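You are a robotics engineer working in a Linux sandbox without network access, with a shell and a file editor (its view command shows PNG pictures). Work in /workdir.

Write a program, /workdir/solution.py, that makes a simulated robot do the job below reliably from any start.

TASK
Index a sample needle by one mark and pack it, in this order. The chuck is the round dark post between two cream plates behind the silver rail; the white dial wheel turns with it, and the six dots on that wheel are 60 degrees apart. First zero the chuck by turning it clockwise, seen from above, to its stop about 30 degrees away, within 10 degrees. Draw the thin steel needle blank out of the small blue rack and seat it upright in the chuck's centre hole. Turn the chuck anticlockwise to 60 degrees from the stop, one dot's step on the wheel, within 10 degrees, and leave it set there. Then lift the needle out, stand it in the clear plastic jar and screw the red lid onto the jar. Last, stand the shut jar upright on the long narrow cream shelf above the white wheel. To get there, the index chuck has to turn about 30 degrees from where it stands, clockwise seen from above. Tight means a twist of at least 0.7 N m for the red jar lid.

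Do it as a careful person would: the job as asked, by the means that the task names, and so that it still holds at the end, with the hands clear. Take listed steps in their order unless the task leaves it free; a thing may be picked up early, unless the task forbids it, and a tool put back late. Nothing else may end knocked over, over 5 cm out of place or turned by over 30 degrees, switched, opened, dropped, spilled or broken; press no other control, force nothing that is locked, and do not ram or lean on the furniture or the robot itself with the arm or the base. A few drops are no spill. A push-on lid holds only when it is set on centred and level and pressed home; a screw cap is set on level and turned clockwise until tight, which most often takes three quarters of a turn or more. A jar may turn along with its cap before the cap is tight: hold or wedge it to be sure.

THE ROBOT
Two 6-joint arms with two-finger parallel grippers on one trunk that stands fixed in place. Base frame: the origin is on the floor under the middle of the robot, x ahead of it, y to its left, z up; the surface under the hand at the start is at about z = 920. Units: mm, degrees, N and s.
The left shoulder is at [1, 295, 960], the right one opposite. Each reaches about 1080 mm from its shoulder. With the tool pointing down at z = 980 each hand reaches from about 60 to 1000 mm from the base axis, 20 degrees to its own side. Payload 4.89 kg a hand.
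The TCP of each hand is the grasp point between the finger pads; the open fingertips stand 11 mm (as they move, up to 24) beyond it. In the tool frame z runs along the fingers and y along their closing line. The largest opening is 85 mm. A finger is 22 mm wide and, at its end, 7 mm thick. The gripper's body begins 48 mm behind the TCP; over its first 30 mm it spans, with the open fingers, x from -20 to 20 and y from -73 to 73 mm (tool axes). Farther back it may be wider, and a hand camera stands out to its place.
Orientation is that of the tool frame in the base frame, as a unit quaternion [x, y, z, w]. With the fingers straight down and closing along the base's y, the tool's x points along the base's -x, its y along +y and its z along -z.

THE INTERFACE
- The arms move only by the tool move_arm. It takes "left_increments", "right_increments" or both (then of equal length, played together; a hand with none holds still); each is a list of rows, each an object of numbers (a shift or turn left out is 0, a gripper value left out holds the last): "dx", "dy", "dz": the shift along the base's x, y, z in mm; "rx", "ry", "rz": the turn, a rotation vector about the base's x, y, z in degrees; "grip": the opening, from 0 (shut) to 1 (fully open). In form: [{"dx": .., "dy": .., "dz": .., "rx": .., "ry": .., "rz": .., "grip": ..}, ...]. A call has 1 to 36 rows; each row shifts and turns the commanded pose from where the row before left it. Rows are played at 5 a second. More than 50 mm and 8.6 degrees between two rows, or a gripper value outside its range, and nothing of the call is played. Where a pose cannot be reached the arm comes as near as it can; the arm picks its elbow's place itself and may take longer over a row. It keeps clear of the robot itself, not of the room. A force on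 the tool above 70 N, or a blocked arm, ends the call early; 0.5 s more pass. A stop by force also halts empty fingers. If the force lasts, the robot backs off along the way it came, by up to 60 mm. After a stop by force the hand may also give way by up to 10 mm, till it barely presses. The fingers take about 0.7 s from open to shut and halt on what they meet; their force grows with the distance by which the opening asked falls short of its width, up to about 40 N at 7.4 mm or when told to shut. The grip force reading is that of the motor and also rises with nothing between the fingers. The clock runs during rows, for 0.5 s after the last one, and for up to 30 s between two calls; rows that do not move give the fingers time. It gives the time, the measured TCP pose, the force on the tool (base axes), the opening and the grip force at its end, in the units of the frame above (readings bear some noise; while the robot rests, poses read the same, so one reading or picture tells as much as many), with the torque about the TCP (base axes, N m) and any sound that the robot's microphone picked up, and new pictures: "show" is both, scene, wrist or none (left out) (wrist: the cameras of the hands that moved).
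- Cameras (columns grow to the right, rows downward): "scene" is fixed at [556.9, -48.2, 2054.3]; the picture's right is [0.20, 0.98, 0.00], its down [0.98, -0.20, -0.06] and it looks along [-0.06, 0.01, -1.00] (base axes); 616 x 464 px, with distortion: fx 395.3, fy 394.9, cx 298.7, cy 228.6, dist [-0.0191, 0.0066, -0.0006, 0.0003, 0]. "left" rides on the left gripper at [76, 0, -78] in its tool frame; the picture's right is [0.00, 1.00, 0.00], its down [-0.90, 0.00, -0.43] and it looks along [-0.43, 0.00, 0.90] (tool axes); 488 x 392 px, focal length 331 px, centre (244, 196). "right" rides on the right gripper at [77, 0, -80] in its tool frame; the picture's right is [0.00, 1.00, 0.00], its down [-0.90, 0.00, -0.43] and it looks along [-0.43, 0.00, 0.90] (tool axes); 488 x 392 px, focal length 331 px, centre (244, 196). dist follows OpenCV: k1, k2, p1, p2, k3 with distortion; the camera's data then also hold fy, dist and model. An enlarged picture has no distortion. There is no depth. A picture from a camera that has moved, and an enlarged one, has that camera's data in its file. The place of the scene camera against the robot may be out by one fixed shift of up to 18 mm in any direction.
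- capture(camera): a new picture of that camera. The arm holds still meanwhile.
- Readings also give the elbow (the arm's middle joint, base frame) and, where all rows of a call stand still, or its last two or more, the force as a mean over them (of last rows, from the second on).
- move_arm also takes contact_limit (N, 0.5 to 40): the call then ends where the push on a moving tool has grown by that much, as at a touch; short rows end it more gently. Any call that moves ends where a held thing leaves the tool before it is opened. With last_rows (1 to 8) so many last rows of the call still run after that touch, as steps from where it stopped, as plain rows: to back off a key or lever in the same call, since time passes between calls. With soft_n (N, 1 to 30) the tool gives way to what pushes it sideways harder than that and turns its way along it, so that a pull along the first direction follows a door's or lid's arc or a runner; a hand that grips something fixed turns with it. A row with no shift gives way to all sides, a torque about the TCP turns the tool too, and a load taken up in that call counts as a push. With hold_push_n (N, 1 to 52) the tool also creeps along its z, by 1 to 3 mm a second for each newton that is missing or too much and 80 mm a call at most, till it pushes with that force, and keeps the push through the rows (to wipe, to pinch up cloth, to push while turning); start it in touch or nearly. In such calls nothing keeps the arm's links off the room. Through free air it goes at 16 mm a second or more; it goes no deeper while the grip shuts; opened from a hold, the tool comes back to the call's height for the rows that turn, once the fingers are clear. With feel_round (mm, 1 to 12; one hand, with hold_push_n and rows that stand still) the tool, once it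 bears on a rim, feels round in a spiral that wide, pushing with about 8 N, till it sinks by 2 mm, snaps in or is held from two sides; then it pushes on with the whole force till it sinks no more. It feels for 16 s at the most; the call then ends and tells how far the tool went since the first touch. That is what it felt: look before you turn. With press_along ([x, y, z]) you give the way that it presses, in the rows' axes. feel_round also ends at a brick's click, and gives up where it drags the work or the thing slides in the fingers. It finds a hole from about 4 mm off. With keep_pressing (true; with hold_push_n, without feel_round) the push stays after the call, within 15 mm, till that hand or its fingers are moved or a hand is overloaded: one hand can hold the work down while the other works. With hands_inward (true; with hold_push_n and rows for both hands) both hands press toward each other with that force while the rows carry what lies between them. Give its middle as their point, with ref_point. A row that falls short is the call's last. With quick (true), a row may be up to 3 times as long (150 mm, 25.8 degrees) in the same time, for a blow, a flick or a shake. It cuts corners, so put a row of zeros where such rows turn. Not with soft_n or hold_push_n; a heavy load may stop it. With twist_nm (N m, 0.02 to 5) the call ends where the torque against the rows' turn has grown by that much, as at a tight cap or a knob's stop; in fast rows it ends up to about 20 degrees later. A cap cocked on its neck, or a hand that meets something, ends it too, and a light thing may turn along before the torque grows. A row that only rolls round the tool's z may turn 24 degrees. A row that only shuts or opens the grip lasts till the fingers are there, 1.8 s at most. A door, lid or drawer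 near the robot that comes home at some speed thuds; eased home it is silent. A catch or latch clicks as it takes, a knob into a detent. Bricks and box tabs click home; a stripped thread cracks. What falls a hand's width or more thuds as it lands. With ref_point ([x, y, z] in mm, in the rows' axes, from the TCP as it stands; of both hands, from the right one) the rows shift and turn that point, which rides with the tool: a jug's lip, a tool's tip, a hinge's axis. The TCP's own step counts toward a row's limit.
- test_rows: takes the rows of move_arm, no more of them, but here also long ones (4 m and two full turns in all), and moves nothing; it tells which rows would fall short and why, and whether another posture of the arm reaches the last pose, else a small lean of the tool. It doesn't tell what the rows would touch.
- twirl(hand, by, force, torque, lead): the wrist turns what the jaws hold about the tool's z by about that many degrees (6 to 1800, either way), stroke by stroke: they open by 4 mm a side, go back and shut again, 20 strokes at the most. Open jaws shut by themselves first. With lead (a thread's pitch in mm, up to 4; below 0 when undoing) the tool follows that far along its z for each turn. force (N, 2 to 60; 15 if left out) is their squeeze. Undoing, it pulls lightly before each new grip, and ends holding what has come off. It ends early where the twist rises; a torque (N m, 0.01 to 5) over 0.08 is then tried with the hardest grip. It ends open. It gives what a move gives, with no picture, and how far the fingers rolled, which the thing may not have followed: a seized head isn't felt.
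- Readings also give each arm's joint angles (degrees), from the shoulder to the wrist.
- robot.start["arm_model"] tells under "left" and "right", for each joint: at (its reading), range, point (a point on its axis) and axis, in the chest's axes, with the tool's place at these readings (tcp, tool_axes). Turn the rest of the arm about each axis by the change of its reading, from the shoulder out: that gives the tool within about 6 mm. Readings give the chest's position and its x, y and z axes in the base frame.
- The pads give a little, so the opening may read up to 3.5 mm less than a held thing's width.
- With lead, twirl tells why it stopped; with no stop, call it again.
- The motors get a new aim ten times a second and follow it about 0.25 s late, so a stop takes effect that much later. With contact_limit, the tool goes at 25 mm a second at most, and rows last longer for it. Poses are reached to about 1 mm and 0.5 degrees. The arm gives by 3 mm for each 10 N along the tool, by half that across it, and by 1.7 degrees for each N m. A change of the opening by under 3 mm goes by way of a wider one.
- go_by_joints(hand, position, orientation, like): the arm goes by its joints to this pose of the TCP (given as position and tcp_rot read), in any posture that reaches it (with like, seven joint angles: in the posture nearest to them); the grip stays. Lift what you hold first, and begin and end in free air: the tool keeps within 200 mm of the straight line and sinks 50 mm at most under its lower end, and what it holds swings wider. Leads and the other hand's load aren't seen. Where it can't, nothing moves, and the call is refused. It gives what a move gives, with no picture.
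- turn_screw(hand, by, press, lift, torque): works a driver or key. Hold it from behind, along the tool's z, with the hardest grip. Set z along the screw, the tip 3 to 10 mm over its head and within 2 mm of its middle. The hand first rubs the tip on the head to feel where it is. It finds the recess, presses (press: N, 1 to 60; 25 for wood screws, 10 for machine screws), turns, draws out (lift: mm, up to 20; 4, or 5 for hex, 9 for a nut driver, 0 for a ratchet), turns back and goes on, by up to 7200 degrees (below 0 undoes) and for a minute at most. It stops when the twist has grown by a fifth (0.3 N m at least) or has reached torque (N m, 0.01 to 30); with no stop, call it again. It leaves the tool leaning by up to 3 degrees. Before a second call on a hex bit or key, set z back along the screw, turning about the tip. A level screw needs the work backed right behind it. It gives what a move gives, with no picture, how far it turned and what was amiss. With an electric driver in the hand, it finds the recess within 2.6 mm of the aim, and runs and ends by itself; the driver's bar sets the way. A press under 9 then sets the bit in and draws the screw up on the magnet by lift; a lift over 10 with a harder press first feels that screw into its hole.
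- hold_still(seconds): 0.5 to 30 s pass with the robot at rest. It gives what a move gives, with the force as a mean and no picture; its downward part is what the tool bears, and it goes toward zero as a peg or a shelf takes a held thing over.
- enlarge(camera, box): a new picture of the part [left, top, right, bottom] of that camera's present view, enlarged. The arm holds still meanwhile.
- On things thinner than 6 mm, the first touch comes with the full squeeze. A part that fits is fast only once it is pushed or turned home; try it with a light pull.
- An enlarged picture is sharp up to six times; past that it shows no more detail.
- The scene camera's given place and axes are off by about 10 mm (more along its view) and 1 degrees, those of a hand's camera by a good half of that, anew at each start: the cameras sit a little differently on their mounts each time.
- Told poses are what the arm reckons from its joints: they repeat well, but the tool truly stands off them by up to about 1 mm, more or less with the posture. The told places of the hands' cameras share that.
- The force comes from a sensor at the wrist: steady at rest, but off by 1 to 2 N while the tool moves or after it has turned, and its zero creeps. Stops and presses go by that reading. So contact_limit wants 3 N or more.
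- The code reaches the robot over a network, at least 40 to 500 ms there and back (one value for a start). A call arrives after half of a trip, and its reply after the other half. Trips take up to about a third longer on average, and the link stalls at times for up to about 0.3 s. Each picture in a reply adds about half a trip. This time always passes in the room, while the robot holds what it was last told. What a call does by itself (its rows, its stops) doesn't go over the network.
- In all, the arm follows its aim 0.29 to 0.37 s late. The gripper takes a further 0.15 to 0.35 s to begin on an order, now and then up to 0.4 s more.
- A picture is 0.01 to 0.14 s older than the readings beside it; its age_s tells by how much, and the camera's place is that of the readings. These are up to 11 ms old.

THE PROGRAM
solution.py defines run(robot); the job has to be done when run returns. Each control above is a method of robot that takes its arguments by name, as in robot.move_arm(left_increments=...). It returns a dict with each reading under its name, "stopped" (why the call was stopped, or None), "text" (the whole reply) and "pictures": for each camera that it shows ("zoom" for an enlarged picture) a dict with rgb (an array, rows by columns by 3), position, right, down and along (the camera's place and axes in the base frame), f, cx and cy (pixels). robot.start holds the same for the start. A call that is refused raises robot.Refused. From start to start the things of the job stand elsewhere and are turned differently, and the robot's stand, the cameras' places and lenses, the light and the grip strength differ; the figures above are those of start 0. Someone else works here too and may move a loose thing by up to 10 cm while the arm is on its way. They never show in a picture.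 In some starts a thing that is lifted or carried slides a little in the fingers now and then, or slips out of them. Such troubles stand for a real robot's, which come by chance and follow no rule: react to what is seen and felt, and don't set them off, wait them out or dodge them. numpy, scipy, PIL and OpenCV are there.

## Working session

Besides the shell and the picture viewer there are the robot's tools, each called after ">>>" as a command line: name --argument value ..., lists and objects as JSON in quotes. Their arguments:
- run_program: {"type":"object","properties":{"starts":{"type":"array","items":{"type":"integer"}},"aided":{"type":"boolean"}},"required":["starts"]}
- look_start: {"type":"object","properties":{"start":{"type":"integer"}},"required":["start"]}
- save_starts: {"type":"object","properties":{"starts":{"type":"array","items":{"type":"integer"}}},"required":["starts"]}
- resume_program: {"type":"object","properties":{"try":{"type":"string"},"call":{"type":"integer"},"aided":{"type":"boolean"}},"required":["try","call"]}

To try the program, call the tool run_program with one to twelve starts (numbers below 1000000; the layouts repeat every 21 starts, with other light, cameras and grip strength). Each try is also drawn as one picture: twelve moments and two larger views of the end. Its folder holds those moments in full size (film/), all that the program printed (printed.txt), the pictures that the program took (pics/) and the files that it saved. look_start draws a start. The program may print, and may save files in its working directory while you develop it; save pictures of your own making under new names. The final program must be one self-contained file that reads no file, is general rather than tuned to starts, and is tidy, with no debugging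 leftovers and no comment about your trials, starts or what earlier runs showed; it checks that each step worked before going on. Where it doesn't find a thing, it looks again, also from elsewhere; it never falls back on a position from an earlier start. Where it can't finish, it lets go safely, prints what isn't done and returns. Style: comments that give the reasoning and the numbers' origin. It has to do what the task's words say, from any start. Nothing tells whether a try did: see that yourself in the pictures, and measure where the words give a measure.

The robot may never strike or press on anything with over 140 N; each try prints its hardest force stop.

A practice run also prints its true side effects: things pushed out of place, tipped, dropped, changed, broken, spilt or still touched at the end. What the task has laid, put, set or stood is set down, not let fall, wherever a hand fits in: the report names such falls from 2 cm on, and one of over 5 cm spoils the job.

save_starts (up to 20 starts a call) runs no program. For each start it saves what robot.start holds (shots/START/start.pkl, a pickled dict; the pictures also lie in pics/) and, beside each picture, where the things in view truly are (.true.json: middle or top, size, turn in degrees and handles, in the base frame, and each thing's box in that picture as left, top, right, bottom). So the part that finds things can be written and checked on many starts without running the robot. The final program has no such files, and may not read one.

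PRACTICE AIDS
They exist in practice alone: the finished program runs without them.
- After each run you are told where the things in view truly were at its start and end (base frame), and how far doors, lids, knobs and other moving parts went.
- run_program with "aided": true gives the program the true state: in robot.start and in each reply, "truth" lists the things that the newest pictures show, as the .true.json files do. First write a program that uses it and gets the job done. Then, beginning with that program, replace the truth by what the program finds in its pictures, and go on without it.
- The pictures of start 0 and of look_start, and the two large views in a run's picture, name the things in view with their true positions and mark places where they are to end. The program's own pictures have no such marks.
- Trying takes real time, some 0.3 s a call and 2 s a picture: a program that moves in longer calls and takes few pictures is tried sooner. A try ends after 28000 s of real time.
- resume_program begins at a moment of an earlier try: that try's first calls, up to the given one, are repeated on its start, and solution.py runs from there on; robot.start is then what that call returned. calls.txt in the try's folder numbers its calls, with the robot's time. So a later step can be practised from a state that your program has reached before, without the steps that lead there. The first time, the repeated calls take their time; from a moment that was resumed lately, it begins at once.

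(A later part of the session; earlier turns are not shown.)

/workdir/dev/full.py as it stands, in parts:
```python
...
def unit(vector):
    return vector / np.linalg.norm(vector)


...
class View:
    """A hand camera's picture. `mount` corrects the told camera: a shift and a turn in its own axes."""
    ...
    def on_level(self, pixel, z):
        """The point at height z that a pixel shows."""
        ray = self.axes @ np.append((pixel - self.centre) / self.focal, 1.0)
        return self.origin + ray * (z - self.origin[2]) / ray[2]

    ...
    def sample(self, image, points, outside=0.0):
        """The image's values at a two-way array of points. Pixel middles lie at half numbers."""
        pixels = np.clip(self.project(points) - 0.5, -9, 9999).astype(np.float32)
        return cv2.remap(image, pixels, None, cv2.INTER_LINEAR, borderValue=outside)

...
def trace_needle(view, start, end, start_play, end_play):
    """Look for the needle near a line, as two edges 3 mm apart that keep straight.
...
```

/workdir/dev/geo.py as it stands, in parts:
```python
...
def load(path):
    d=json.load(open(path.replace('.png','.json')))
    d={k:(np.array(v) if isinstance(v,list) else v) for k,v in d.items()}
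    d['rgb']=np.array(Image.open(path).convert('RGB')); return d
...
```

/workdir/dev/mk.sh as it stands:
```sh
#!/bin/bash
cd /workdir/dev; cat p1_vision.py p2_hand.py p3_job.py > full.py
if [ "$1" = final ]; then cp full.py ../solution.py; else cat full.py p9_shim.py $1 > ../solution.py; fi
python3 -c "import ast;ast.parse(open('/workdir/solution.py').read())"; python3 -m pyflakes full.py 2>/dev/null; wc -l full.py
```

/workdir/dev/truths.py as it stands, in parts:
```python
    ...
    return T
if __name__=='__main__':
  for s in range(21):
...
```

View /workdir/runs/049_start8410/film.png

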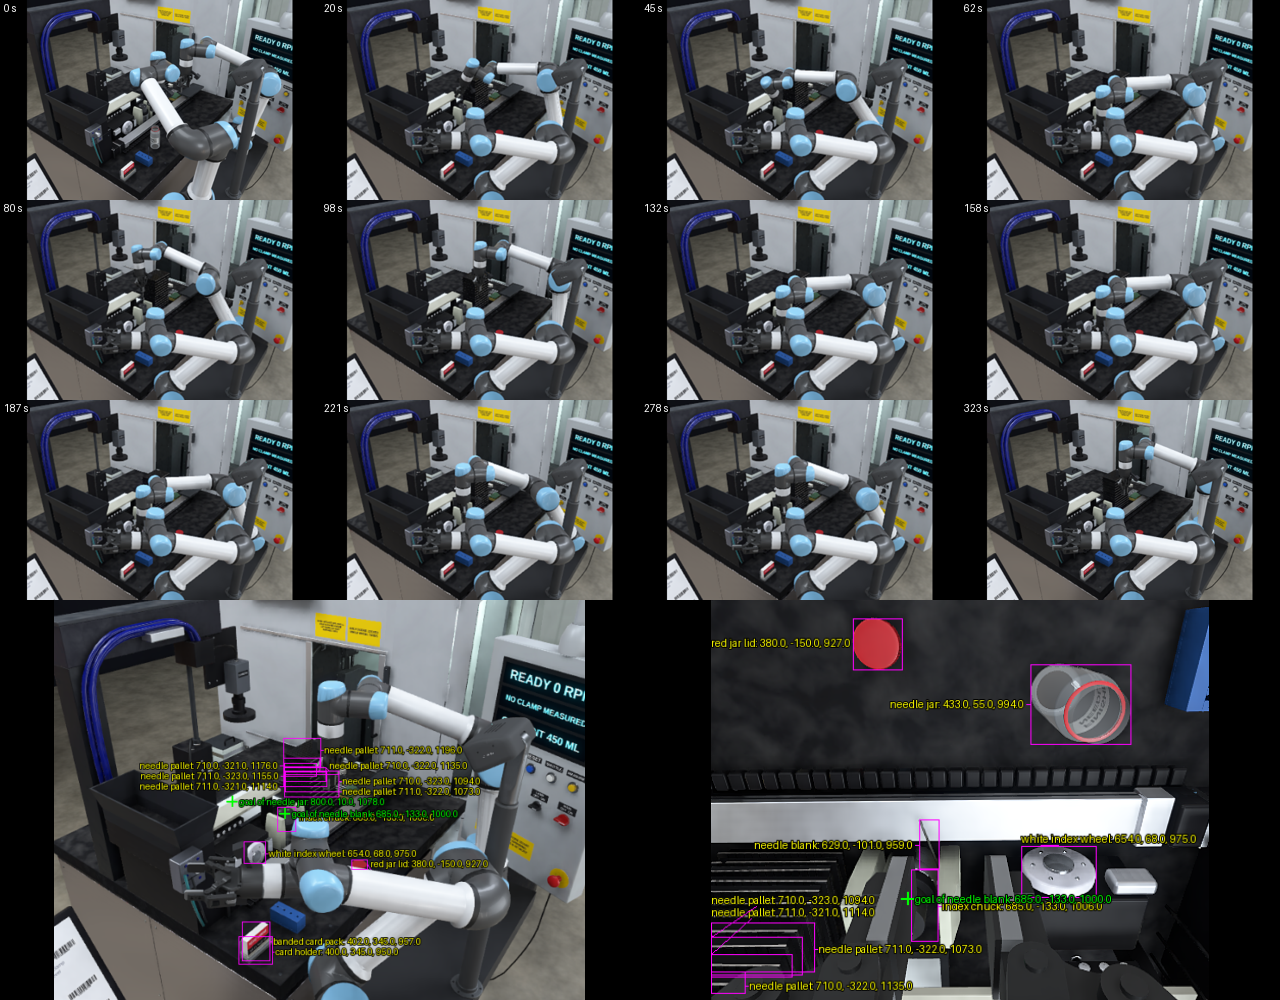

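```bash
cd /workdir/runs/049_start8410; ls pics | grep png | sed -n 1,40p | tr '\n' ' '; cat /workdir/dev/show.py; cat /workdir/dev/p9_shim.py
```

```text
000_left.png 000_right.png 000_scene.png 005_right.png 006_zoom.png 009_zoom.png 011_zoom.png 014_zoom.png 016_zoom.png 019_zoom.png 021_zoom.png 024_zoom.png 025_right.png 027_zoom.png 038_zoom.png 042_right.png 044_right.png 046_right.png 049_zoom.png 051_zoom.png 054_zoom.png 060_zoom.png 063_zoom.png 069_zoom.png 071_zoom.png 078_zoom.png 080_zoom.png 088_zoom.png 090_zoom.png 094_right.png 096_right.png 098_zoom.png 101_zoom.png 104_right.png 106_right.png 109_right.png 111_right.png 113_right.png 116_right.png 118_right.png import sys,glob
from geo import *
a=sys.argv[1].split('_');run=sorted(glob.glob(f'/workdir/runs/{int(a[0]):03d}_start'+(a[1] if len(a)>1 else '*')))[0]
f=[x for x in sorted(glob.glob(run+'/pics/*.png')) if '000_' not in x]
if len(sys.argv)>2 and sys.argv[2]!='all': f=[f[i] for i in eval('np.r_['+sys.argv[2]+']') if i<len(f)]
print([x.split('/')[-1][:-4] for x in f])
sheet(f,'/workdir/dev/m.png',int(sys.argv[3]) if len(sys.argv)>3 else 4,float(sys.argv[4]) if len(sys.argv)>4 else .7)


# ==== DEV SHIM
import time as _time, traceback as _tb, pickle as _pk, functools as _ft
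_run = run; JOBS = []; states = {}; RESUME = None; SKIP = ()
_init = Job.__init__
def _jinit(s, robot):
    if RESUME:
        robot.start['pictures'] = {c: robot.capture(camera=c)['pictures'][c] for c in ('left', 'right')}
        for k, v in _pk.load(open('/workdir/shots/0/start.pkl', 'rb')).items(): robot.start.setdefault(k, v)
    _init(s, robot)
    if RESUME and RESUME[0]:
        a, seen, hs = _pk.loads(_pk.load(open(f'/workdir/runs/{RESUME[0]}/state.pkl', 'rb'))[RESUME[1]])
        s.__dict__.update({k: v for k, v in a.items() if not hasattr(Job, k)}); s.seen = {globals().get(k) or getattr(s, k): v for k, v in seen.items()}; s.left.__dict__.update(hs[0]); s.right.__dict__.update(hs[1])
    for k in SKIP: setattr(s, k, lambda: None)
    JOBS.append(s)
Job.__init__ = _jinit
def run(robot):
    np.set_printoptions(precision=1, suppress=True, linewidth=250)
    log = open('log.txt', 'w', buffering=1); T0 = _time.time(); n = [RESUME[1] if RESUME else 0]; last = {'r': robot.start}
    def P(*a): print(*a, file=log)
    def short(v):
        if isinstance(v, (tuple, list)): return '(' + ' '.join(short(x) for x in v) + ')'
        if isinstance(v, (float, np.floating)): return f'{v:.2f}'
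        return ' '.join(str(v).split())
    class Proxy:
        start = robot.start; Refused = robot.Refused
        def __getattr__(s, name):
            def f(**k):
                n[0] += 1
                who = '>'.join(x.name for x in _tb.extract_stack() if x.name in Job.__dict__ and x.name != 'persist' or x.name in ('feel', 'twist', 'grip', 'release', 'settle'))
                who = '>'.join(who.split('>')[-2:])
                if JOBS:
                    j = JOBS[0]
                    states[n[0] - 1] = _pk.dumps(({a: b for a, b in j.__dict__.items() if a not in ('left', 'right', 'seen') and not callable(b)}, {f.__name__: v for f, v in j.seen.items()},
                        [{a: b for a, b in h.__dict__.items() if a not in ('link', 'camera')} for h in (j.left, j.right)]))
                    _pk.dump(states, open('state.pkl', 'wb'))
                r = getattr(robot, name)(**k)
                side = 'left' if 'left_increments' in k or k.get('hand') == 'left' else 'right'
                if name in ('capture', 'enlarge'): P(n[0], who, name)
                elif side + '_position' in r:
                    g = lambda q: short(np.array(r[side + '_' + q]))
                    extra = {a: b for a, b in r.items() if a in ('heard',) or 'went' in a or 'reach' in a or 'left the' in a}
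                    P(n[0], f"{r['t']}s", who, side[0], g('position'), 'F' + g('wrist_force'), 'Mz', r[side + '_moment'][2], 'o' + g('opening'), 'j6', round(r[side + '_joint angles'][6]), (r['stopped'] or '').split(';')[0][:110], extra or '')
                for t in r.get('truth') or []:
                    if t['name'] in ('needle blank', 'needle jar', 'red jar lid', 'blue needle rack', 'index chuck'):
                        if 'right_position' in r: last['r'] = r
                        q = last['r']; Rm = Rotation.from_quat(q['right_tcp_rot']).as_matrix()
                        w = np.r_[t['centre'], t.get('tilt') or t.get('now') or 0]; l = (w[:3] - q['right_position']) @ Rm
                        o = last.get(t['name'])
                        if o is None or (abs(w - o[0]).max() > 1.5 and abs(l - o[1]).max() > 1.6):
                            P('      TRUE', t['name'], w, t.get('yaw'), 'in tool ' + short(l) if np.linalg.norm(l) < 130 else ''); last[t['name']] = (w, l)
                        elif abs(w - o[0]).max() > 1.5: last[t['name']] = (w, o[1])
                        else: last[t['name']] = (o[0], l)
                return r
            return f
    def spy(name):
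        f = globals()[name]
        @_ft.wraps(f)
        def g(*a, **k):
            t = _time.process_time(); r = f(*a, **k); t = _time.process_time() - t
            P('   ', name, short(r), f'[{t:.1f}s]' if t > .5 else ''); return r
        globals()[name] = g
    for name in list(globals()):
        if name.startswith(('find_', 'trace_', 'fit_', 'darkest_')) and name not in ('find_red_round', 'find_bright_rods'): spy(name)
    def spym(name):
        f = getattr(Job, name)
        @_ft.wraps(f)
        def g(*a, **k):
            r = f(*a, **k); P('   =', name, short(r)); return r
        setattr(Job, name, g)
    for name in ('read_chuck', 'sight_needle', 'sight_tip', 'find_lid_on_rim', 'regrip_lid', 'sees_lid_over', 'find_fallen_needle', 'lid_is_hollow', 'sight_fallen_needle', 'pick_up_needle'):
        if hasattr(Job, name): spym(name)
    def init(s, *a): Exception.__init__(s, *a); P('!!! TROUBLE', *a)
    Trouble.__init__ = init
    try: _run(Proxy())
    finally: P('real', round(_time.time() - T0))
```

```bash
cd /workdir/dev; python3 show.py 49_8410 16:28 4 0.7
```

```text
['051_zoom', '054_zoom', '060_zoom', '063_zoom', '069_zoom', '071_zoom', '078_zoom', '080_zoom', '088_zoom', '090_zoom', '094_right', '096_right']
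```

View /workdir/dev/m.png

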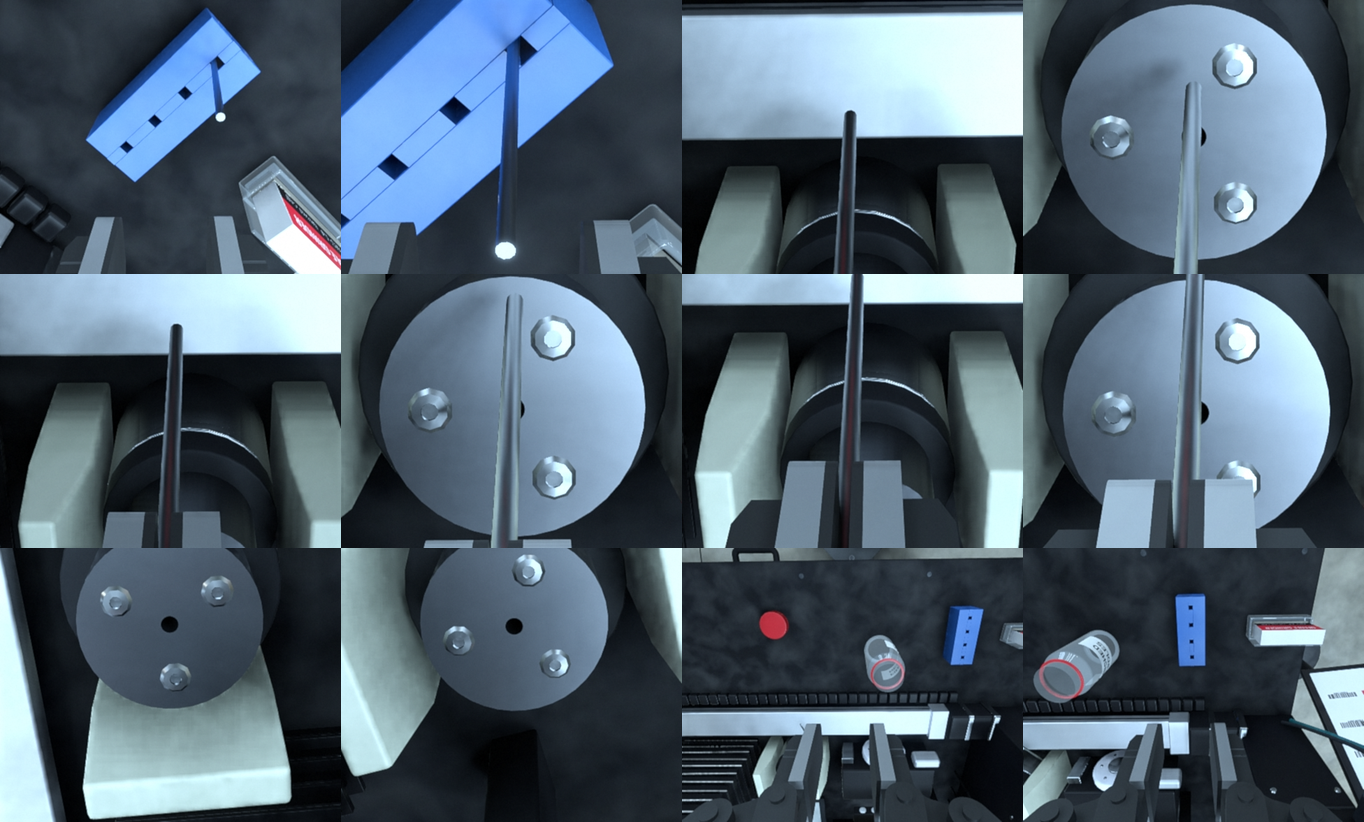

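```bash
cd /workdir/dev; ./mk.sh
```

```text
1410 full.py
```

>>> run_program --starts '[8410]' --aided true

```text
start 8410: the program ran to its end; ended at 334 s after 178 calls; force stops 0; side effects: none; picture: runs/050_start8410/film.png
truly, at the start (base frame, mm): index chuck middle [685.0, -133.0, 1006.0], turned to 30.0 degrees (shut 0.0, open 240.0); needle blank middle [366.0, 206.0, 986.0], turned -90.0 degrees; index chuck bore top [685.0, -133.0, 1000.0], turned -60.0 degrees; needle jar middle [433.0, 55.0, 994.0], turned 176.0 degrees; narrow feed shelf top [800.0, 10.0, 1078.0], turned -90.0 degrees; blue needle rack middle [400.0, 208.0, 942.0], turned 0.0 degrees; red jar lid middle [380.0, -150.0, 927.0], turned -90.0 degrees; banded card pack middle [402.0, 345.0, 957.0], turned -90.0 degrees; card holder middle [400.0, 345.0, 950.0], turned -90.0 degrees; needle pallet middle [710.0, -322.0, 1135.0], turned -90.0 degrees; white index wheel middle [654.0, 68.0, 975.0], turned to 30.0 degrees (shut 0.0, open 240.0); needle pallet middle [711.0, -321.0, 1114.0], turned -91.0 degrees; needle pallet middle [710.0, -323.0, 1094.0], turned -90.0 degrees; needle pallet middle [711.0, -322.0, 1073.0], turned -90.0 degrees
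truly, at the end (base frame, mm): index chuck middle [685.0, -133.0, 1006.0], turned to 61.3 degrees (shut 0.0, open 240.0); needle blank middle [810.0, 26.0, 1141.0], turned -14.0 degrees; index chuck bore top [685.0, -133.0, 1000.0], turned -29.0 degrees; needle jar middle [799.0, 24.0, 1152.0], turned -137.0 degrees; narrow feed shelf top [800.0, 10.0, 1078.0], turned -90.0 degrees; banded card pack middle [402.0, 345.0, 957.0], turned -90.0 degrees; card holder middle [400.0, 345.0, 950.0], turned -90.0 degrees; blue needle rack middle [400.0, 208.0, 942.0], turned 0.0 degrees; red jar lid middle [799.0, 24.0, 1222.0], turned -106.0 degrees; white index wheel middle [654.0, 68.0, 975.0], turned to 61.3 degrees (shut 0.0, open 240.0)
truly, parts that move: index chuck turns from 0 (shut) to 240 (open) degrees: 30 at the start, 0.3 to 61.3 on the way, 61.3 at the end; white index wheel turns from 0 (shut) to 240 (open) degrees: 30 at the start, 0.3 to 61.3 on the way, 61.3 at the end
```

```bash
cd /workdir/runs/050_start8410; grep -n -A75 '^42 ' log.txt | cut -c1-220
```

```text
74:42 67.6s needle_in_rack>sight_needle r [ 398.4 206.1 1110.1] F[2.2 0.8 0. ] Mz 0.03 o24.4 j6 94  
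75-43 needle_in_rack>sight_needle enlarge
76-    trace_needle ([364.8 206.5 969. ] [ 365.9 206.8 1033. ] 0.43) 
77-    trace_needle ([388.1 207.6 969. ] [ 380.8 202.1 1033. ] 0.06) 
78-    trace_needle ([411.2 207.8 969. ] [ 409.4 205.6 1033. ] 0.06) 
79-    trace_needle ([434.6 207.8 969. ] [ 433.1 205.3 1033. ] 0.04) 
80-44 71.3s needle_in_rack>sight_needle r [ 398.9 207.9 1110.2] F[9.5 6.8 0.2] Mz 0.1 o24.4 j6 4  
81-45 needle_in_rack>sight_needle enlarge
82-    trace_needle ([364.7 205.2 969. ] [ 367.9 204. 1033. ] 0.63) 
83-    trace_needle ([387.2 206.3 969. ] [ 382.5 210.2 1033. ] 0.07) 
84-    trace_needle ([411.4 206.7 969. ] [ 405. 214.9 1033. ] 0.06) 
85-    trace_needle ([434.8 208.2 969. ] [ 439.5 200.2 1033. ] 0.05) 
86-   = sight_needle ([364.9 205.9 965. ] [ 0. -0. 1.])
87-46 73.2s seat_needle>draw_needle r [ 368.7 201.3 1076.3] F[ 9.4 7.1 -0.5] Mz 0.19 o24.4 j6 4  
88-47 seat_needle>draw_needle enlarge
89-    trace_needle ([365.1 205.7 969. ] [ 367.3 203.3 1032.9] 0.53) 
90-48 76.2s draw_needle>pinch_needle r [ 368.2 203.2 1042.1] F[ 0.1 -0.5 0.1] Mz 0.02 o24.4 j6 5  
91-49 78.2s pinch_needle>grip r [ 368.1 203.2 1042.1] F[ 0.1 -0.1 0.2] Mz 0.01 o3.2 j6 5  
92-50 81.2s seat_needle>draw_needle r [ 365. 205.4 1229.1] F[0.1 0. 0. ] Mz 0.0 o3.2 j6 5  
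93-51 84.4s push_needle_in>sight_tip r [ 540.1 -134.2 1230.4] F[-3.9 -2.5 0.1] Mz -0.03 o3.2 j6 17  
94-52 push_needle_in>sight_tip enlarge
95-    trace_needle ([ 539.4 -134.6 1195.2] [ 538.9 -134.5 1129.2] 0.47) 
96-    find_tip [243.5 159.6] 
97-   = sight_tip ([ 74.6 3.9 -70.4] [-0.4 -0. 1. ])
98-53 86.5s seat_needle>push_needle_in r [ 685.3 -133.8 1174.9] F[-4.6 -3.1 0.1] Mz -0.03 o3.2 j6 13  
99-54 seat_needle>push_needle_in enlarge
100-    find_bore [ 684.8 -133.7 1039. ] 
101-55 87.8s push_needle_in>settle r [ 684.5 -134.6 1173.2] F[-3.8 -3.6 0.3] Mz -0.03 o3.2 j6 13  
102-56 89.0s push_needle_in>settle r [ 684.7 -133.4 1170.4] F[-3.8 -3.3 0. ] Mz -0.03 o3.2 j6 14  
103-57 90.2s push_needle_in>settle r [ 684.8 -133.5 1167.8] F[-3.7 -2.7 0.1] Mz -0.03 o3.2 j6 14  
104-58 91.4s push_needle_in>settle r [ 684.4 -134.7 1165.5] F[-3.6 -3.1 0.2] Mz -0.04 o3.2 j6 13  
105-59 96.7s push_needle_in>feel r [ 684.5 -134.6 1115.1] F[-0.2 -0.1 0.8] Mz -0.01 o3.2 j6 13 stopped in row 24 (right hand): the force on the tool changed by as much as was asked 
106-60 98.5s seat_needle>release r [ 684.5 -134.6 1115.1] F[-0.3 0. 0. ] Mz 0.0 o24.0 j6 13  
107-61 100.3s seat_needle r [ 684.3 -134.5 1159.7] F[-0.5 0.1 -0.5] Mz -0.04 o24.0 j6 13  
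108-62 103.9s needle_in_chuck>sight_needle r [ 684.5 -134.4 1184.4] F[-7.7 -5.4 -0.3] Mz -0.09 o24.0 j6 108  
109-63 needle_in_chuck>sight_needle enlarge
110-    trace_needle ([ 684.8 -134. 1043. ] [ 684.5 -133.9 1107. ] 0.37) 
111-64 107.2s needle_in_chuck>sight_needle r [ 684.4 -134.3 1184.6] F[-1.5 -1.1 -0.4] Mz -0.03 o24.0 j6 28  
112-65 needle_in_chuck>sight_needle enlarge
113-    trace_needle ([ 684.5 -134.5 1043. ] [ 684.5 -134.6 1107. ] 0.50) 
114-   = sight_needle ([ 684.7 -134.6 1039. ] [-0. -0. 1.])
115-66 110.7s index_chuck>read_chuck r [ 684.5 -134.3 1174. ] F[-7.4 -5.6 0.2] Mz -0.09 o68.4 j6 107  
116-67 index_chuck>read_chuck enlarge
117-   = read_chuck 31.00
118-68 113.1s index_chuck>stroke r [ 687. -113.3 1068.7] F[-7.6 -6. 1.2] Mz 0.47 o68.4 j6 123  
119-69 115.5s index_chuck>stroke r [ 684.7 -126.5 1048. ] F[-0.1 -0.5 -0.1] Mz 0.03 o68.4 j6 122  
120-70 118.2s stroke>grip r [ 685.3 -126.3 1048.5] F[2.4 1.8 0. ] Mz 0.05 o57.6 j6 121  
121-71 122.4s stroke>twist r [ 681.7 -126.8 1048.4] F[10. 4.1 -0.4] Mz -0.13 o57.6 j6 88  
122-72 124.8s stroke>release r [ 681.8 -126.7 1048.4] F[ 2.3 1.7 -0.3] Mz -0.18 o68.8 j6 88  
123-73 126.2s index_chuck>stroke r [ 674.7 -115.5 1069.1] F[ 1.8 1.2 -0.6] Mz -0.16 o68.8 j6 90  
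124-74 128.4s index_chuck>read_chuck r [ 684.9 -133.7 1175. ] F[ 0.2 -0.1 -1.1] Mz -0.03 o68.8 j6 107  
125-75 index_chuck>read_chuck enlarge
126-   = read_chuck 60.00
127-76 130.7s index_chuck>stroke r [ 686.4 -113.7 1069.3] F[-0.1 -0.7 0.4] Mz -0.01 o68.4 j6 122  
128-77 133.1s index_chuck>stroke r [ 684.7 -127.1 1047.8] F[-0.1 0.9 -0.2] Mz 0.01 o68.4 j6 122  
129-78 135.6s stroke>grip r [ 685.2 -127.1 1048. ] F[ 2.4 -1.7 -0.1] Mz 0.03 o58.0 j6 122  
130-79 139.8s stroke>twist r [ 682.1 -127.9 1048. ] F[ 8. 2.8 -0.4] Mz -0.22 o58.0 j6 87  
131-80 142.4s stroke>release r [ 682.1 -127.9 1048. ] F[ 2.6 1.4 -0.5] Mz -0.22 o68.8 j6 87  
132-81 143.8s index_chuck>stroke r [ 674.6 -115.5 1068.9] F[ 2. 1.3 -0.7] Mz -0.19 o68.8 j6 89  
133-82 146.1s index_chuck>read_chuck r [ 685. -134.1 1174.3] F[ 0.2 0.1 -1.5] Mz -0.02 o68.8 j6 107  
134-83 index_chuck>read_chuck enlarge
135-   = read_chuck 92.00
136-84 148.2s needle_in_chuck>sight_needle r [ 684.9 -134.3 1184.1] F[ 0.1 -0.5 -1.3] Mz -0.01 o24.0 j6 108  
137-85 needle_in_chuck>sight_needle enlarge
138-    trace_needle ([ 685.8 -134.1 1043. ] [ 685.4 -134.1 1107. ] 0.37) 
139-86 151.5s needle_in_chuck>sight_needle r [ 684.8 -134.3 1184.2] F[ 6.3 4.6 -1.4] Mz 0.05 o24.0 j6 28  
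140-87 needle_in_chuck>sight_needle enlarge
141-    trace_needle ([ 684.6 -134.1 1043. ] [ 684.6 -134.2 1107. ] 0.57) 
142-   = sight_needle ([ 685.8 -134.5 1039. ] [-0. 0. 1.])
143-88 153.2s stand_needle_in_jar>draw_needle r [ 684.9 -134.4 1148.8] F[ 6.1 4.1 -0.8] Mz 0.05 o24.0 j6 28  
144-89 stand_needle_in_jar>draw_needle enlarge
145-    trace_needle ([ 685.7 -134.7 1043. ] [ 685.3 -134.7 1107. ] 0.53) 
146-90 155.3s draw_needle>pinch_needle r [ 685. -134.2 1128.6] F[0. 0.5 0.3] Mz 0.01 o24.0 j6 28  
147-91 157.3s pinch_needle>grip r [ 685.1 -134.2 1128.6] F[0. 0.7 0.4] Mz 0.0 o3.2 j6 28  
148-92 160.9s stand_needle_in_jar>draw_needle r [ 469.9 -134.4 1229.4] F[ 0.6 0.6 -0.2] Mz -0.03 o3.2 j6 34  
149-93 162.7s stand_needle_in_jar>hover_over r [ 432.6 -0. 1230. ] F[1.6 1.2 0.1] Mz 0.01 o3.2 j6 35  
```

```bash
cat > /workdir/solution.py <<'EOF'
import numpy as np
def run(robot):
    s = robot.start
    print({k: s[k] for k in ('t','right_position','right_tcp_rot','right_wrist_force','right_moment','right_opening','stopped') if k in s})
    r = robot.capture(camera='right')
    print([ (t['name'], t['centre'], t.get('tilt')) for t in r.get('truth') or [] if t['name'] in ('needle blank','index chuck')])
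EOF
```

```text
(no output)
```

>>> resume_program --try "049_start8410" --call 51 --aided true

```text
start 8410: the program ran to its end; ended at 82 s after 1 calls; force stops 0; side effects: blank is still touched; picture: runs/051_start8410/film.png
truly, at the start (base frame, mm): index chuck middle [685.0, -133.0, 1006.0], turned to 30.0 degrees (shut 0.0, open 240.0); needle blank middle [366.0, 206.0, 986.0], turned -90.0 degrees; index chuck bore top [685.0, -133.0, 1000.0], turned -60.0 degrees; needle jar middle [433.0, 55.0, 994.0], turned 176.0 degrees; narrow feed shelf top [800.0, 10.0, 1078.0], turned -90.0 degrees; blue needle rack middle [400.0, 208.0, 942.0], turned 0.0 degrees; red jar lid middle [380.0, -150.0, 927.0], turned -90.0 degrees; banded card pack middle [402.0, 345.0, 957.0], turned -90.0 degrees; card holder middle [400.0, 345.0, 950.0], turned -90.0 degrees; needle pallet middle [710.0, -322.0, 1135.0], turned -90.0 degrees; white index wheel middle [654.0, 68.0, 975.0], turned to 30.0 degrees (shut 0.0, open 240.0); needle pallet middle [711.0, -321.0, 1114.0], turned -91.0 degrees; needle pallet middle [710.0, -323.0, 1094.0], turned -90.0 degrees; needle pallet middle [711.0, -322.0, 1073.0], turned -90.0 degrees
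truly, at the end (base frame, mm): index chuck middle [685.0, -133.0, 1006.0], turned to 0.2 degrees (shut 0.0, open 240.0); needle blank middle [679.0, -133.0, 1118.0], turned -136.0 degrees; index chuck bore top [685.0, -133.0, 1000.0], turned -90.0 degrees; needle jar middle [433.0, 55.0, 994.0], turned 176.0 degrees; narrow feed shelf top [800.0, 10.0, 1078.0], turned -90.0 degrees; needle pallet middle [710.0, -321.0, 1176.0], turned -91.0 degrees; needle pallet middle [711.0, -322.0, 1196.0], turned -90.0 degrees; needle pallet middle [711.0, -323.0, 1155.0], turned -90.0 degrees; needle pallet middle [710.0, -322.0, 1135.0], turned -90.0 degrees; needle pallet middle [711.0, -321.0, 1114.0], turned -91.0 degrees; needle pallet middle [710.0, -323.0, 1094.0], turned -90.0 degrees; needle pallet middle [711.0, -322.0, 1073.0], turned -90.0 degrees; needle pallet middle [710.0, -321.0, 1053.0], turned -91.0 degrees; needle pallet middle [711.0, -323.0, 1033.0], turned -90.0 degrees; needle pallet middle [710.0, -322.0, 1012.0], turned -90.0 degrees; needle pallet middle [711.0, -321.0, 992.0], turned -91.0 degrees
truly, parts that move: index chuck turns from 0 (shut) to 240 (open) degrees: 30 at the start, 0.2 to 30.1 on the way, 0.2 at the end; white index wheel turns from 0 (shut) to 240 (open) degrees: 30 at the start, 0.2 to 30.1 on the way, 0.2 at the end
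{'t': 81.8, 'right_position': [687.4, -133.5, 1173.1], 'right_tcp_rot': [0.0, 0.997, 0.006, -0.077], 'right_wrist_force': [-4.4, -3.1, 0.2], 'right_moment': [0.39, -0.64, -0.08], 'right_opening': 3.2, 'stopped': None}
[('index chuck', [685.0, -133.0, 1006.0], None), ('needle blank', [679.0, -133.0, 1118.0], 9)]
```

>>> resume_program --try "049_start8410" --call 52 --aided true

```text
start 8410: the program ran to its end; ended at 85 s after 1 calls; force stops 0; side effects: blank is still touched; picture: runs/052_start8410/film.png
truly, at the start (base frame, mm): index chuck middle [685.0, -133.0, 1006.0], turned to 30.0 degrees (shut 0.0, open 240.0); needle blank middle [366.0, 206.0, 986.0], turned -90.0 degrees; index chuck bore top [685.0, -133.0, 1000.0], turned -60.0 degrees; needle jar middle [433.0, 55.0, 994.0], turned 176.0 degrees; narrow feed shelf top [800.0, 10.0, 1078.0], turned -90.0 degrees; blue needle rack middle [400.0, 208.0, 942.0], turned 0.0 degrees; red jar lid middle [380.0, -150.0, 927.0], turned -90.0 degrees; banded card pack middle [402.0, 345.0, 957.0], turned -90.0 degrees; card holder middle [400.0, 345.0, 950.0], turned -90.0 degrees; needle pallet middle [710.0, -322.0, 1135.0], turned -90.0 degrees; white index wheel middle [654.0, 68.0, 975.0], turned to 30.0 degrees (shut 0.0, open 240.0); needle pallet middle [711.0, -321.0, 1114.0], turned -91.0 degrees; needle pallet middle [710.0, -323.0, 1094.0], turned -90.0 degrees; needle pallet middle [711.0, -322.0, 1073.0], turned -90.0 degrees
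truly, at the end (base frame, mm): index chuck middle [685.0, -133.0, 1006.0], turned to 0.2 degrees (shut 0.0, open 240.0); needle blank middle [679.0, -133.0, 1099.0], turned -136.0 degrees; index chuck bore top [685.0, -133.0, 1000.0], turned -90.0 degrees; narrow feed shelf top [800.0, 10.0, 1078.0], turned -90.0 degrees; needle pallet middle [710.0, -321.0, 1176.0], turned -91.0 degrees; needle pallet middle [710.0, -322.0, 1135.0], turned -90.0 degrees; needle pallet middle [711.0, -323.0, 1155.0], turned -90.0 degrees; needle pallet middle [711.0, -321.0, 1114.0], turned -91.0 degrees; needle pallet middle [711.0, -322.0, 1196.0], turned -90.0 degrees; needle pallet middle [710.0, -323.0, 1094.0], turned -90.0 degrees; needle pallet middle [711.0, -322.0, 1073.0], turned -90.0 degrees; needle pallet middle [710.0, -321.0, 1053.0], turned -91.0 degrees; needle pallet middle [711.0, -323.0, 1033.0], turned -90.0 degrees; needle pallet middle [710.0, -322.0, 1012.0], turned -90.0 degrees; needle pallet middle [711.0, -321.0, 992.0], turned -91.0 degrees; needle pallet middle [710.0, -323.0, 971.0], turned -90.0 degrees
truly, parts that move: index chuck turns from 0 (shut) to 240 (open) degrees: 30 at the start, 0.2 to 30 on the way, 0.2 at the end; white index wheel turns from 0 (shut) to 240 (open) degrees: 30 at the start, 30 to 30 on the way, 30 at the end
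{'t': 84.4, 'right_position': [687.4, -133.6, 1153.3], 'right_tcp_rot': [0.0, 0.997, 0.006, -0.077], 'right_wrist_force': [0.6, 0.5, 1.3], 'right_moment': [-0.03, 0.05, 0.0], 'right_opening': 3.2, 'stopped': "stopped in row 10 (right hand): the force on the tool changed by as much as was asked; the commanded pose now lies on the row's line, as far along as the tool got"}
[('index chuck', [685.0, -133.0, 1006.0], None), ('needle blank', [679.0, -133.0, 1099.0], 9)]
```

>>> resume_program --try "049_start8410" --call 59 --aided true

```text
start 8410: the program ran to its end; ended at 95 s after 1 calls; force stops 0; side effects: blank is still touched; picture: runs/053_start8410/film.png
truly, at the start (base frame, mm): index chuck middle [685.0, -133.0, 1006.0], turned to 30.0 degrees (shut 0.0, open 240.0); needle blank middle [366.0, 206.0, 986.0], turned -90.0 degrees; index chuck bore top [685.0, -133.0, 1000.0], turned -60.0 degrees; needle jar middle [433.0, 55.0, 994.0], turned 176.0 degrees; narrow feed shelf top [800.0, 10.0, 1078.0], turned -90.0 degrees; blue needle rack middle [400.0, 208.0, 942.0], turned 0.0 degrees; red jar lid middle [380.0, -150.0, 927.0], turned -90.0 degrees; banded card pack middle [402.0, 345.0, 957.0], turned -90.0 degrees; card holder middle [400.0, 345.0, 950.0], turned -90.0 degrees; needle pallet middle [710.0, -322.0, 1135.0], turned -90.0 degrees; white index wheel middle [654.0, 68.0, 975.0], turned to 30.0 degrees (shut 0.0, open 240.0); needle pallet middle [711.0, -321.0, 1114.0], turned -91.0 degrees; needle pallet middle [710.0, -323.0, 1094.0], turned -90.0 degrees; needle pallet middle [711.0, -322.0, 1073.0], turned -90.0 degrees
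truly, at the end (base frame, mm): index chuck middle [685.0, -133.0, 1006.0], turned to 0.2 degrees (shut 0.0, open 240.0); needle blank middle [674.0, -133.0, 1097.0], turned -135.0 degrees; index chuck bore top [685.0, -133.0, 1000.0], turned -90.0 degrees; narrow feed shelf top [800.0, 10.0, 1078.0], turned -90.0 degrees; needle pallet middle [710.0, -322.0, 1135.0], turned -90.0 degrees; needle pallet middle [710.0, -321.0, 1176.0], turned -91.0 degrees; needle pallet middle [711.0, -323.0, 1155.0], turned -90.0 degrees; needle pallet middle [711.0, -321.0, 1114.0], turned -91.0 degrees; needle pallet middle [711.0, -322.0, 1196.0], turned -90.0 degrees; needle pallet middle [710.0, -323.0, 1094.0], turned -90.0 degrees; needle pallet middle [711.0, -322.0, 1073.0], turned -90.0 degrees; needle pallet middle [710.0, -321.0, 1053.0], turned -91.0 degrees; needle pallet middle [711.0, -323.0, 1033.0], turned -90.0 degrees; needle pallet middle [710.0, -322.0, 1012.0], turned -90.0 degrees; needle pallet middle [711.0, -321.0, 992.0], turned -91.0 degrees; needle pallet middle [710.0, -323.0, 971.0], turned -90.0 degrees
truly, parts that move: index chuck turns from 0 (shut) to 240 (open) degrees: 30 at the start, 0.2 to 30 on the way, 0.2 at the end; white index wheel turns from 0 (shut) to 240 (open) degrees: 30 at the start, 0.2 to 30 on the way, 0.2 at the end
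{'t': 94.5, 'right_position': [688.2, -134.2, 1150.6], 'right_tcp_rot': [0.0, 0.991, 0.008, -0.135], 'right_wrist_force': [-0.2, -0.2, 0.4], 'right_moment': [0.05, -0.05, 0.0], 'right_opening': 3.2, 'stopped': "stopped in row 12 (right hand): the force on the tool changed by as much as was asked; the commanded pose now lies on the row's line, as far along as the tool got"}
[('index chuck', [685.0, -133.0, 1006.0], None), ('needle blank', [674.0, -133.0, 1097.0], 16)]
```

```bash
cd /workdir/dev; ./mk.sh final >/dev/null; cat lib.py; cat geo.py | head -40; cat ../runs/049_start8410/pics/060_zoom.json; grep -h find_rail ../runs/04[78]*/log.txt ../runs/050*/log.txt ../runs/034*/log.txt
```

```text
import full as F,pickle,glob,re,json,sys
from geo import *
np.set_printoptions(precision=2,suppress=True,linewidth=200)
def views(d,pat):
    """(call number, View with the logged mount, seen, job attrs) for the picture calls whose log line matches"""
    L=open(d+'/log.txt').read().split('\n');s=pickle.load(open(d+'/state.pkl','rb'))
    calls=[l for l in L if re.match(r'\d+ .*(capture|enlarge)$',l)]
    f=[x for x in sorted(glob.glob(d+'/pics/*.png')) if '000_' not in x]
    out=[]
    for l,p in zip(calls,f):
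        if re.search(pat,l):
            n=int(l.split()[0]);a,seen,hs=pickle.loads(s[n-1])
            out.append((n,F.View(load(p),hs[1]['mount']),seen,a))
    return out
runs=lambda p:sorted(glob.glob(f'/workdir/runs/{p}*'))
import pickle,json,numpy as np,cv2
from PIL import Image
def cam(s,c='scene'): return pickle.load(open(f'/workdir/shots/{s}/start.pkl','rb'))['pictures'][c]
def load(path):
    d=json.load(open(path.replace('.png','.json')))
    d={k:(np.array(v) if isinstance(v,list) else v) for k,v in d.items()}
    d['rgb']=np.array(Image.open(path).convert('RGB')); return d
def ray(c,u,v):
    K=np.array([[c['f'],0,c['cx']],[0,c.get('fy',c['f']),c['cy']],[0,0,1.]])
    x,y=cv2.undistortPoints(np.array([[[u,v]]],float),K,np.array(c.get('dist',np.zeros(5)),float)).ravel()
    d=c['along']+x*c['right']+y*c['down']; return np.array(c['position'],float),d/np.linalg.norm(d)
def tri(*rays):
    A=np.zeros((3,3));b=np.zeros(3)
    for o,d in rays:
        P=np.eye(3)-np.outer(d,d);A+=P;b+=P@o
    p=np.linalg.solve(A,b)
    return p.round(1),[round(float(np.linalg.norm(np.cross(p-o,d))),1) for o,d in rays]
def onz(r,z):
    o,d=r; return (o+d*(z-o[2])/d[2]).round(1)
def proj(c,p):
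    q=np.array(p)-c['position']; z=q@c['along']; return np.array([c['cx']+c['f']*(q@c['right'])/z,c['cy']+c['f']*(q@c['down'])/z]).T
def sheet(paths,out,cols=3,scale=1):
    ims=[Image.open(p).convert('RGB') if isinstance(p,str) else Image.fromarray(p) for p in paths]
    ims=[i.resize((int(i.width*scale),int(i.height*scale)),Image.LANCZOS) for i in ims]
    w=max(i.width for i in ims);h=max(i.height for i in ims)
    W=Image.new('RGB',(w*min(cols,len(ims)),h*((len(ims)+cols-1)//cols)))
    for k,i in enumerate(ims): W.paste(i,(w*(k%cols),h*(k//cols)))
    W.save(out)
{"position": [463.1, -134.1, 1309.1], "right": [0.001, 1.0, 0.004], "down": [0.9002, -0.0027, 0.4354], "along": [0.4354, 0.0032, -0.9002], "f": 1127.5, "cx": 259.3, "cy": 235.2, "age_s": 0.07}    find_rail [ 592.1 -132.6 965. ] 
    find_rail [ 597.2 -133.6 965. ] 
    find_rail [ 598.9 -131.5 965. ] 
    find_rail [ 600. -183.7 965. ] 
    find_rail [ 598.9 -184.2 965. ] 
    find_rail [ 658. -183.6 965. ] 
    find_rail [ 651.2 -182.2 965. ] 
    find_rail [ 595.4 -183.6 965. ] 
    find_rail [ 597.7 -129.7 965. ] 
    find_rail [ 597.2 -134. 965. ] 
    find_rail [ 605.3 -184.4 965. ] 
    find_rail [ 650.5 -182.6 965. ] 
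    find_rail [ 597.8 -133. 965. ] 
    find_rail [ 597.5 -132.8 965. ] 
    find_rail [ 597. -184.4 965. ] 
    find_rail [ 597.5 -132. 965. ] 
    find_rail [ 598.8 -134.2 965. ] 
    find_rail [ 599.7 -134. 965. ] 
    find_rail [ 599.1 -183. 965. ] 
    find_rail [ 598.5 -133.2 965. ] 
    find_rail [ 598.6 -132.6 965. ] 
    find_rail [ 602.5 -184.1 965. ] 
    find_rail [ 600.7 -134.1 965. ] 
    find_rail [ 601.1 -133.5 965. ] 
    find_rail [ 595.5 -133.4 965. ] 
    find_rail [ 597.4 -133.9 965. ] 
    find_rail [ 601.9 -133.2 965. ] 
    find_rail [ 598.3 -133.8 965. ] 
    find_rail [ 651.1 -182.1 965. ] 
    find_rail [ 595.1 -132.2 965. ] 
```

```bash
cd /workdir/dev; cat > tv9.py <<'EOF'
from lib import *
from full import *
def tips():
    out=[]
    for j in sorted(glob.glob('/workdir/runs/0[2-9]*/pics/*_zoom.json')):
        d=json.load(open(j))
        if abs(d['position'][2]-1309)<5 and 435<d['position'][0]<540 and d['along'][0]>.41 and 1000<d['f']<1400 and -195<d['position'][1]<-120:
            out.append(j.replace('.json','.png'))
    return out
def geom(p):
    v=View(load(p))
    tcp=v.origin+np.array([77,0,-80.])
    c=v.on_level(np.array([244,196.]),tcp[2]-101)
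    return v,c+91*Z,c-15*Z
if __name__=='__main__':
    T=tips();print(len(T))
    rows=[]
    for p in T:
        v,pinch,tip=geom(p)
        way = unit(tip - pinch)
        start, end, clarity = trace_needle(v, pinch + 25 * way, tip - 15 * way, 5.0, 5.0)
        across = unit(np.cross(end - start, start - v.origin))
        s=np.arange(-15.0, 55.0, 0.2)
        line = end + s[:, None] * unit(end - start)
        shade = v.sample(v.shade(), line[:, None] + np.array([-3.5, -0.3, 0.3, 3.5])[:, None] * across, np.nan)
        darker = np.nan_to_num(np.exp(shade) @ [1, -1, -1, 1])
        g=np.cumsum(darker - np.percentile(darker, 90) / 2)
        bg=np.nan_to_num(np.exp(shade[:,[0,3]]).mean(1));on=np.where(bg>.6*bg.max())[0]
        g2=np.cumsum(darker-darker.max()*.4)
        rows.append((p,s[g.argmax()],s[(g2-np.minimum.accumulate(g2)).argmax()],s[on[0]],s[on[-1]],clarity,darker.max()/2/bg.max()))
    for r in rows:
        if r[0].split('/')[3][:3] in('047','048','049','050') or abs(r[1]-r[2])>1: print(r[0][14:],np.array(r[1:]))
EOF
python3 tv9.py
```

```text
88
047_start2005/pics/063_zoom.png [20.8 21.  -2.8 54.8  0.4  0.8]
047_start2108/pics/079_zoom.png [17.4  17.6  -5.6  54.8   0.52  0.79]
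047_start2112/pics/062_zoom.png [16.6  16.8  -9.6  54.8   0.51  0.8 ]
047_start3/pics/060_zoom.png [18.6  18.8  -6.4  54.8   0.51  0.82]
047_start4203/pics/063_zoom.png [ 15.8   16.   -10.6   54.8    0.49   0.79]
047_start4218/pics/063_zoom.png [ 18.2   18.2  -10.6   54.8    0.6    0.81]
047_start6318/pics/059_zoom.png [20.   20.2  -5.8  54.8   0.49  0.8 ]
048_start0/pics/212_zoom.png [21.8  21.8  -5.4  54.8   0.47  0.79]
048_start1/pics/046_zoom.png [18.4  18.4  -3.2  54.8   0.51  0.82]
048_start12/pics/048_zoom.png [22.6  22.6  -8.8  54.8   0.56  0.81]
048_start16/pics/087_zoom.png [21.8  22.   -6.6  54.8   0.56  0.83]
048_start16/pics/096_zoom.png [ 6.    6.   -7.   54.8   0.53  0.79]
048_start16/pics/107_zoom.png [-15.    22.8   10.    54.8    0.46   0.78]
048_start16/pics/119_zoom.png [-15.     0.6   -1.    54.8    0.37   0.63]
048_start16/pics/129_zoom.png [ 11.    10.4  -15.    10.2    0.33   0.77]
048_start18/pics/048_zoom.png [17.4  17.6  -7.2  54.8   0.51  0.81]
048_start2/pics/049_zoom.png [19.2  19.2   0.6  54.8   0.44  0.79]
048_start4/pics/067_zoom.png [-15.    19.8    1.2   54.8    0.5    0.81]
048_start4/pics/076_zoom.png [-15.    54.8   36.4   54.8    0.38   0.83]
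048_start5/pics/047_zoom.png [27.2  27.4  -2.2  54.8   0.47  0.81]
048_start7/pics/169_zoom.png [19.2  19.2  -3.6  54.8   0.5   0.76]
048_start9/pics/047_zoom.png [20.4  20.4  -9.8  54.8   0.46  0.78]
049_start8400/pics/060_zoom.png [22.   22.2  -3.8  54.8   0.48  0.8 ]
049_start8401/pics/063_zoom.png [19.   19.2  -2.4  54.8   0.48  0.8 ]
049_start8402/pics/063_zoom.png [19.6  19.6  -3.4  54.8   0.53  0.8 ]
049_start8403/pics/060_zoom.png [ 19.2   19.2  -14.    54.8    0.52   0.83]
049_start8404/pics/060_zoom.png [19.4  19.6  -0.8  54.8   0.52  0.8 ]
049_start8405/pics/060_zoom.png [41.6  41.8  -8.4  54.8   0.5   0.84]
049_start8405/pics/067_zoom.png [ 20.4   20.4  -15.    54.8    0.58   0.81]
049_start8406/pics/060_zoom.png [19.2  19.4  -5.4  54.8   0.56  0.8 ]
049_start8407/pics/062_zoom.png [17.6  17.8  -6.4  54.8   0.56  0.78]
049_start8408/pics/061_zoom.png [19.6  19.8  -5.4  54.8   0.51  0.8 ]
049_start8409/pics/062_zoom.png [19.6  19.6  -3.8  54.8   0.53  0.79]
049_start8410/pics/060_zoom.png [-15.    17.8   -0.    54.8    0.54   0.76]
049_start8410/pics/069_zoom.png [-15.    54.8   36.2   54.8    0.35   0.8 ]
049_start8410/pics/078_zoom.png [-15.    18.6   13.8   54.8    0.29   0.45]
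049_start8411/pics/062_zoom.png [ 20.    20.   -10.2   54.8    0.55   0.81]
050_start8410/pics/065_zoom.png [17.4  17.4  -5.2  54.8   0.54  0.76]
```

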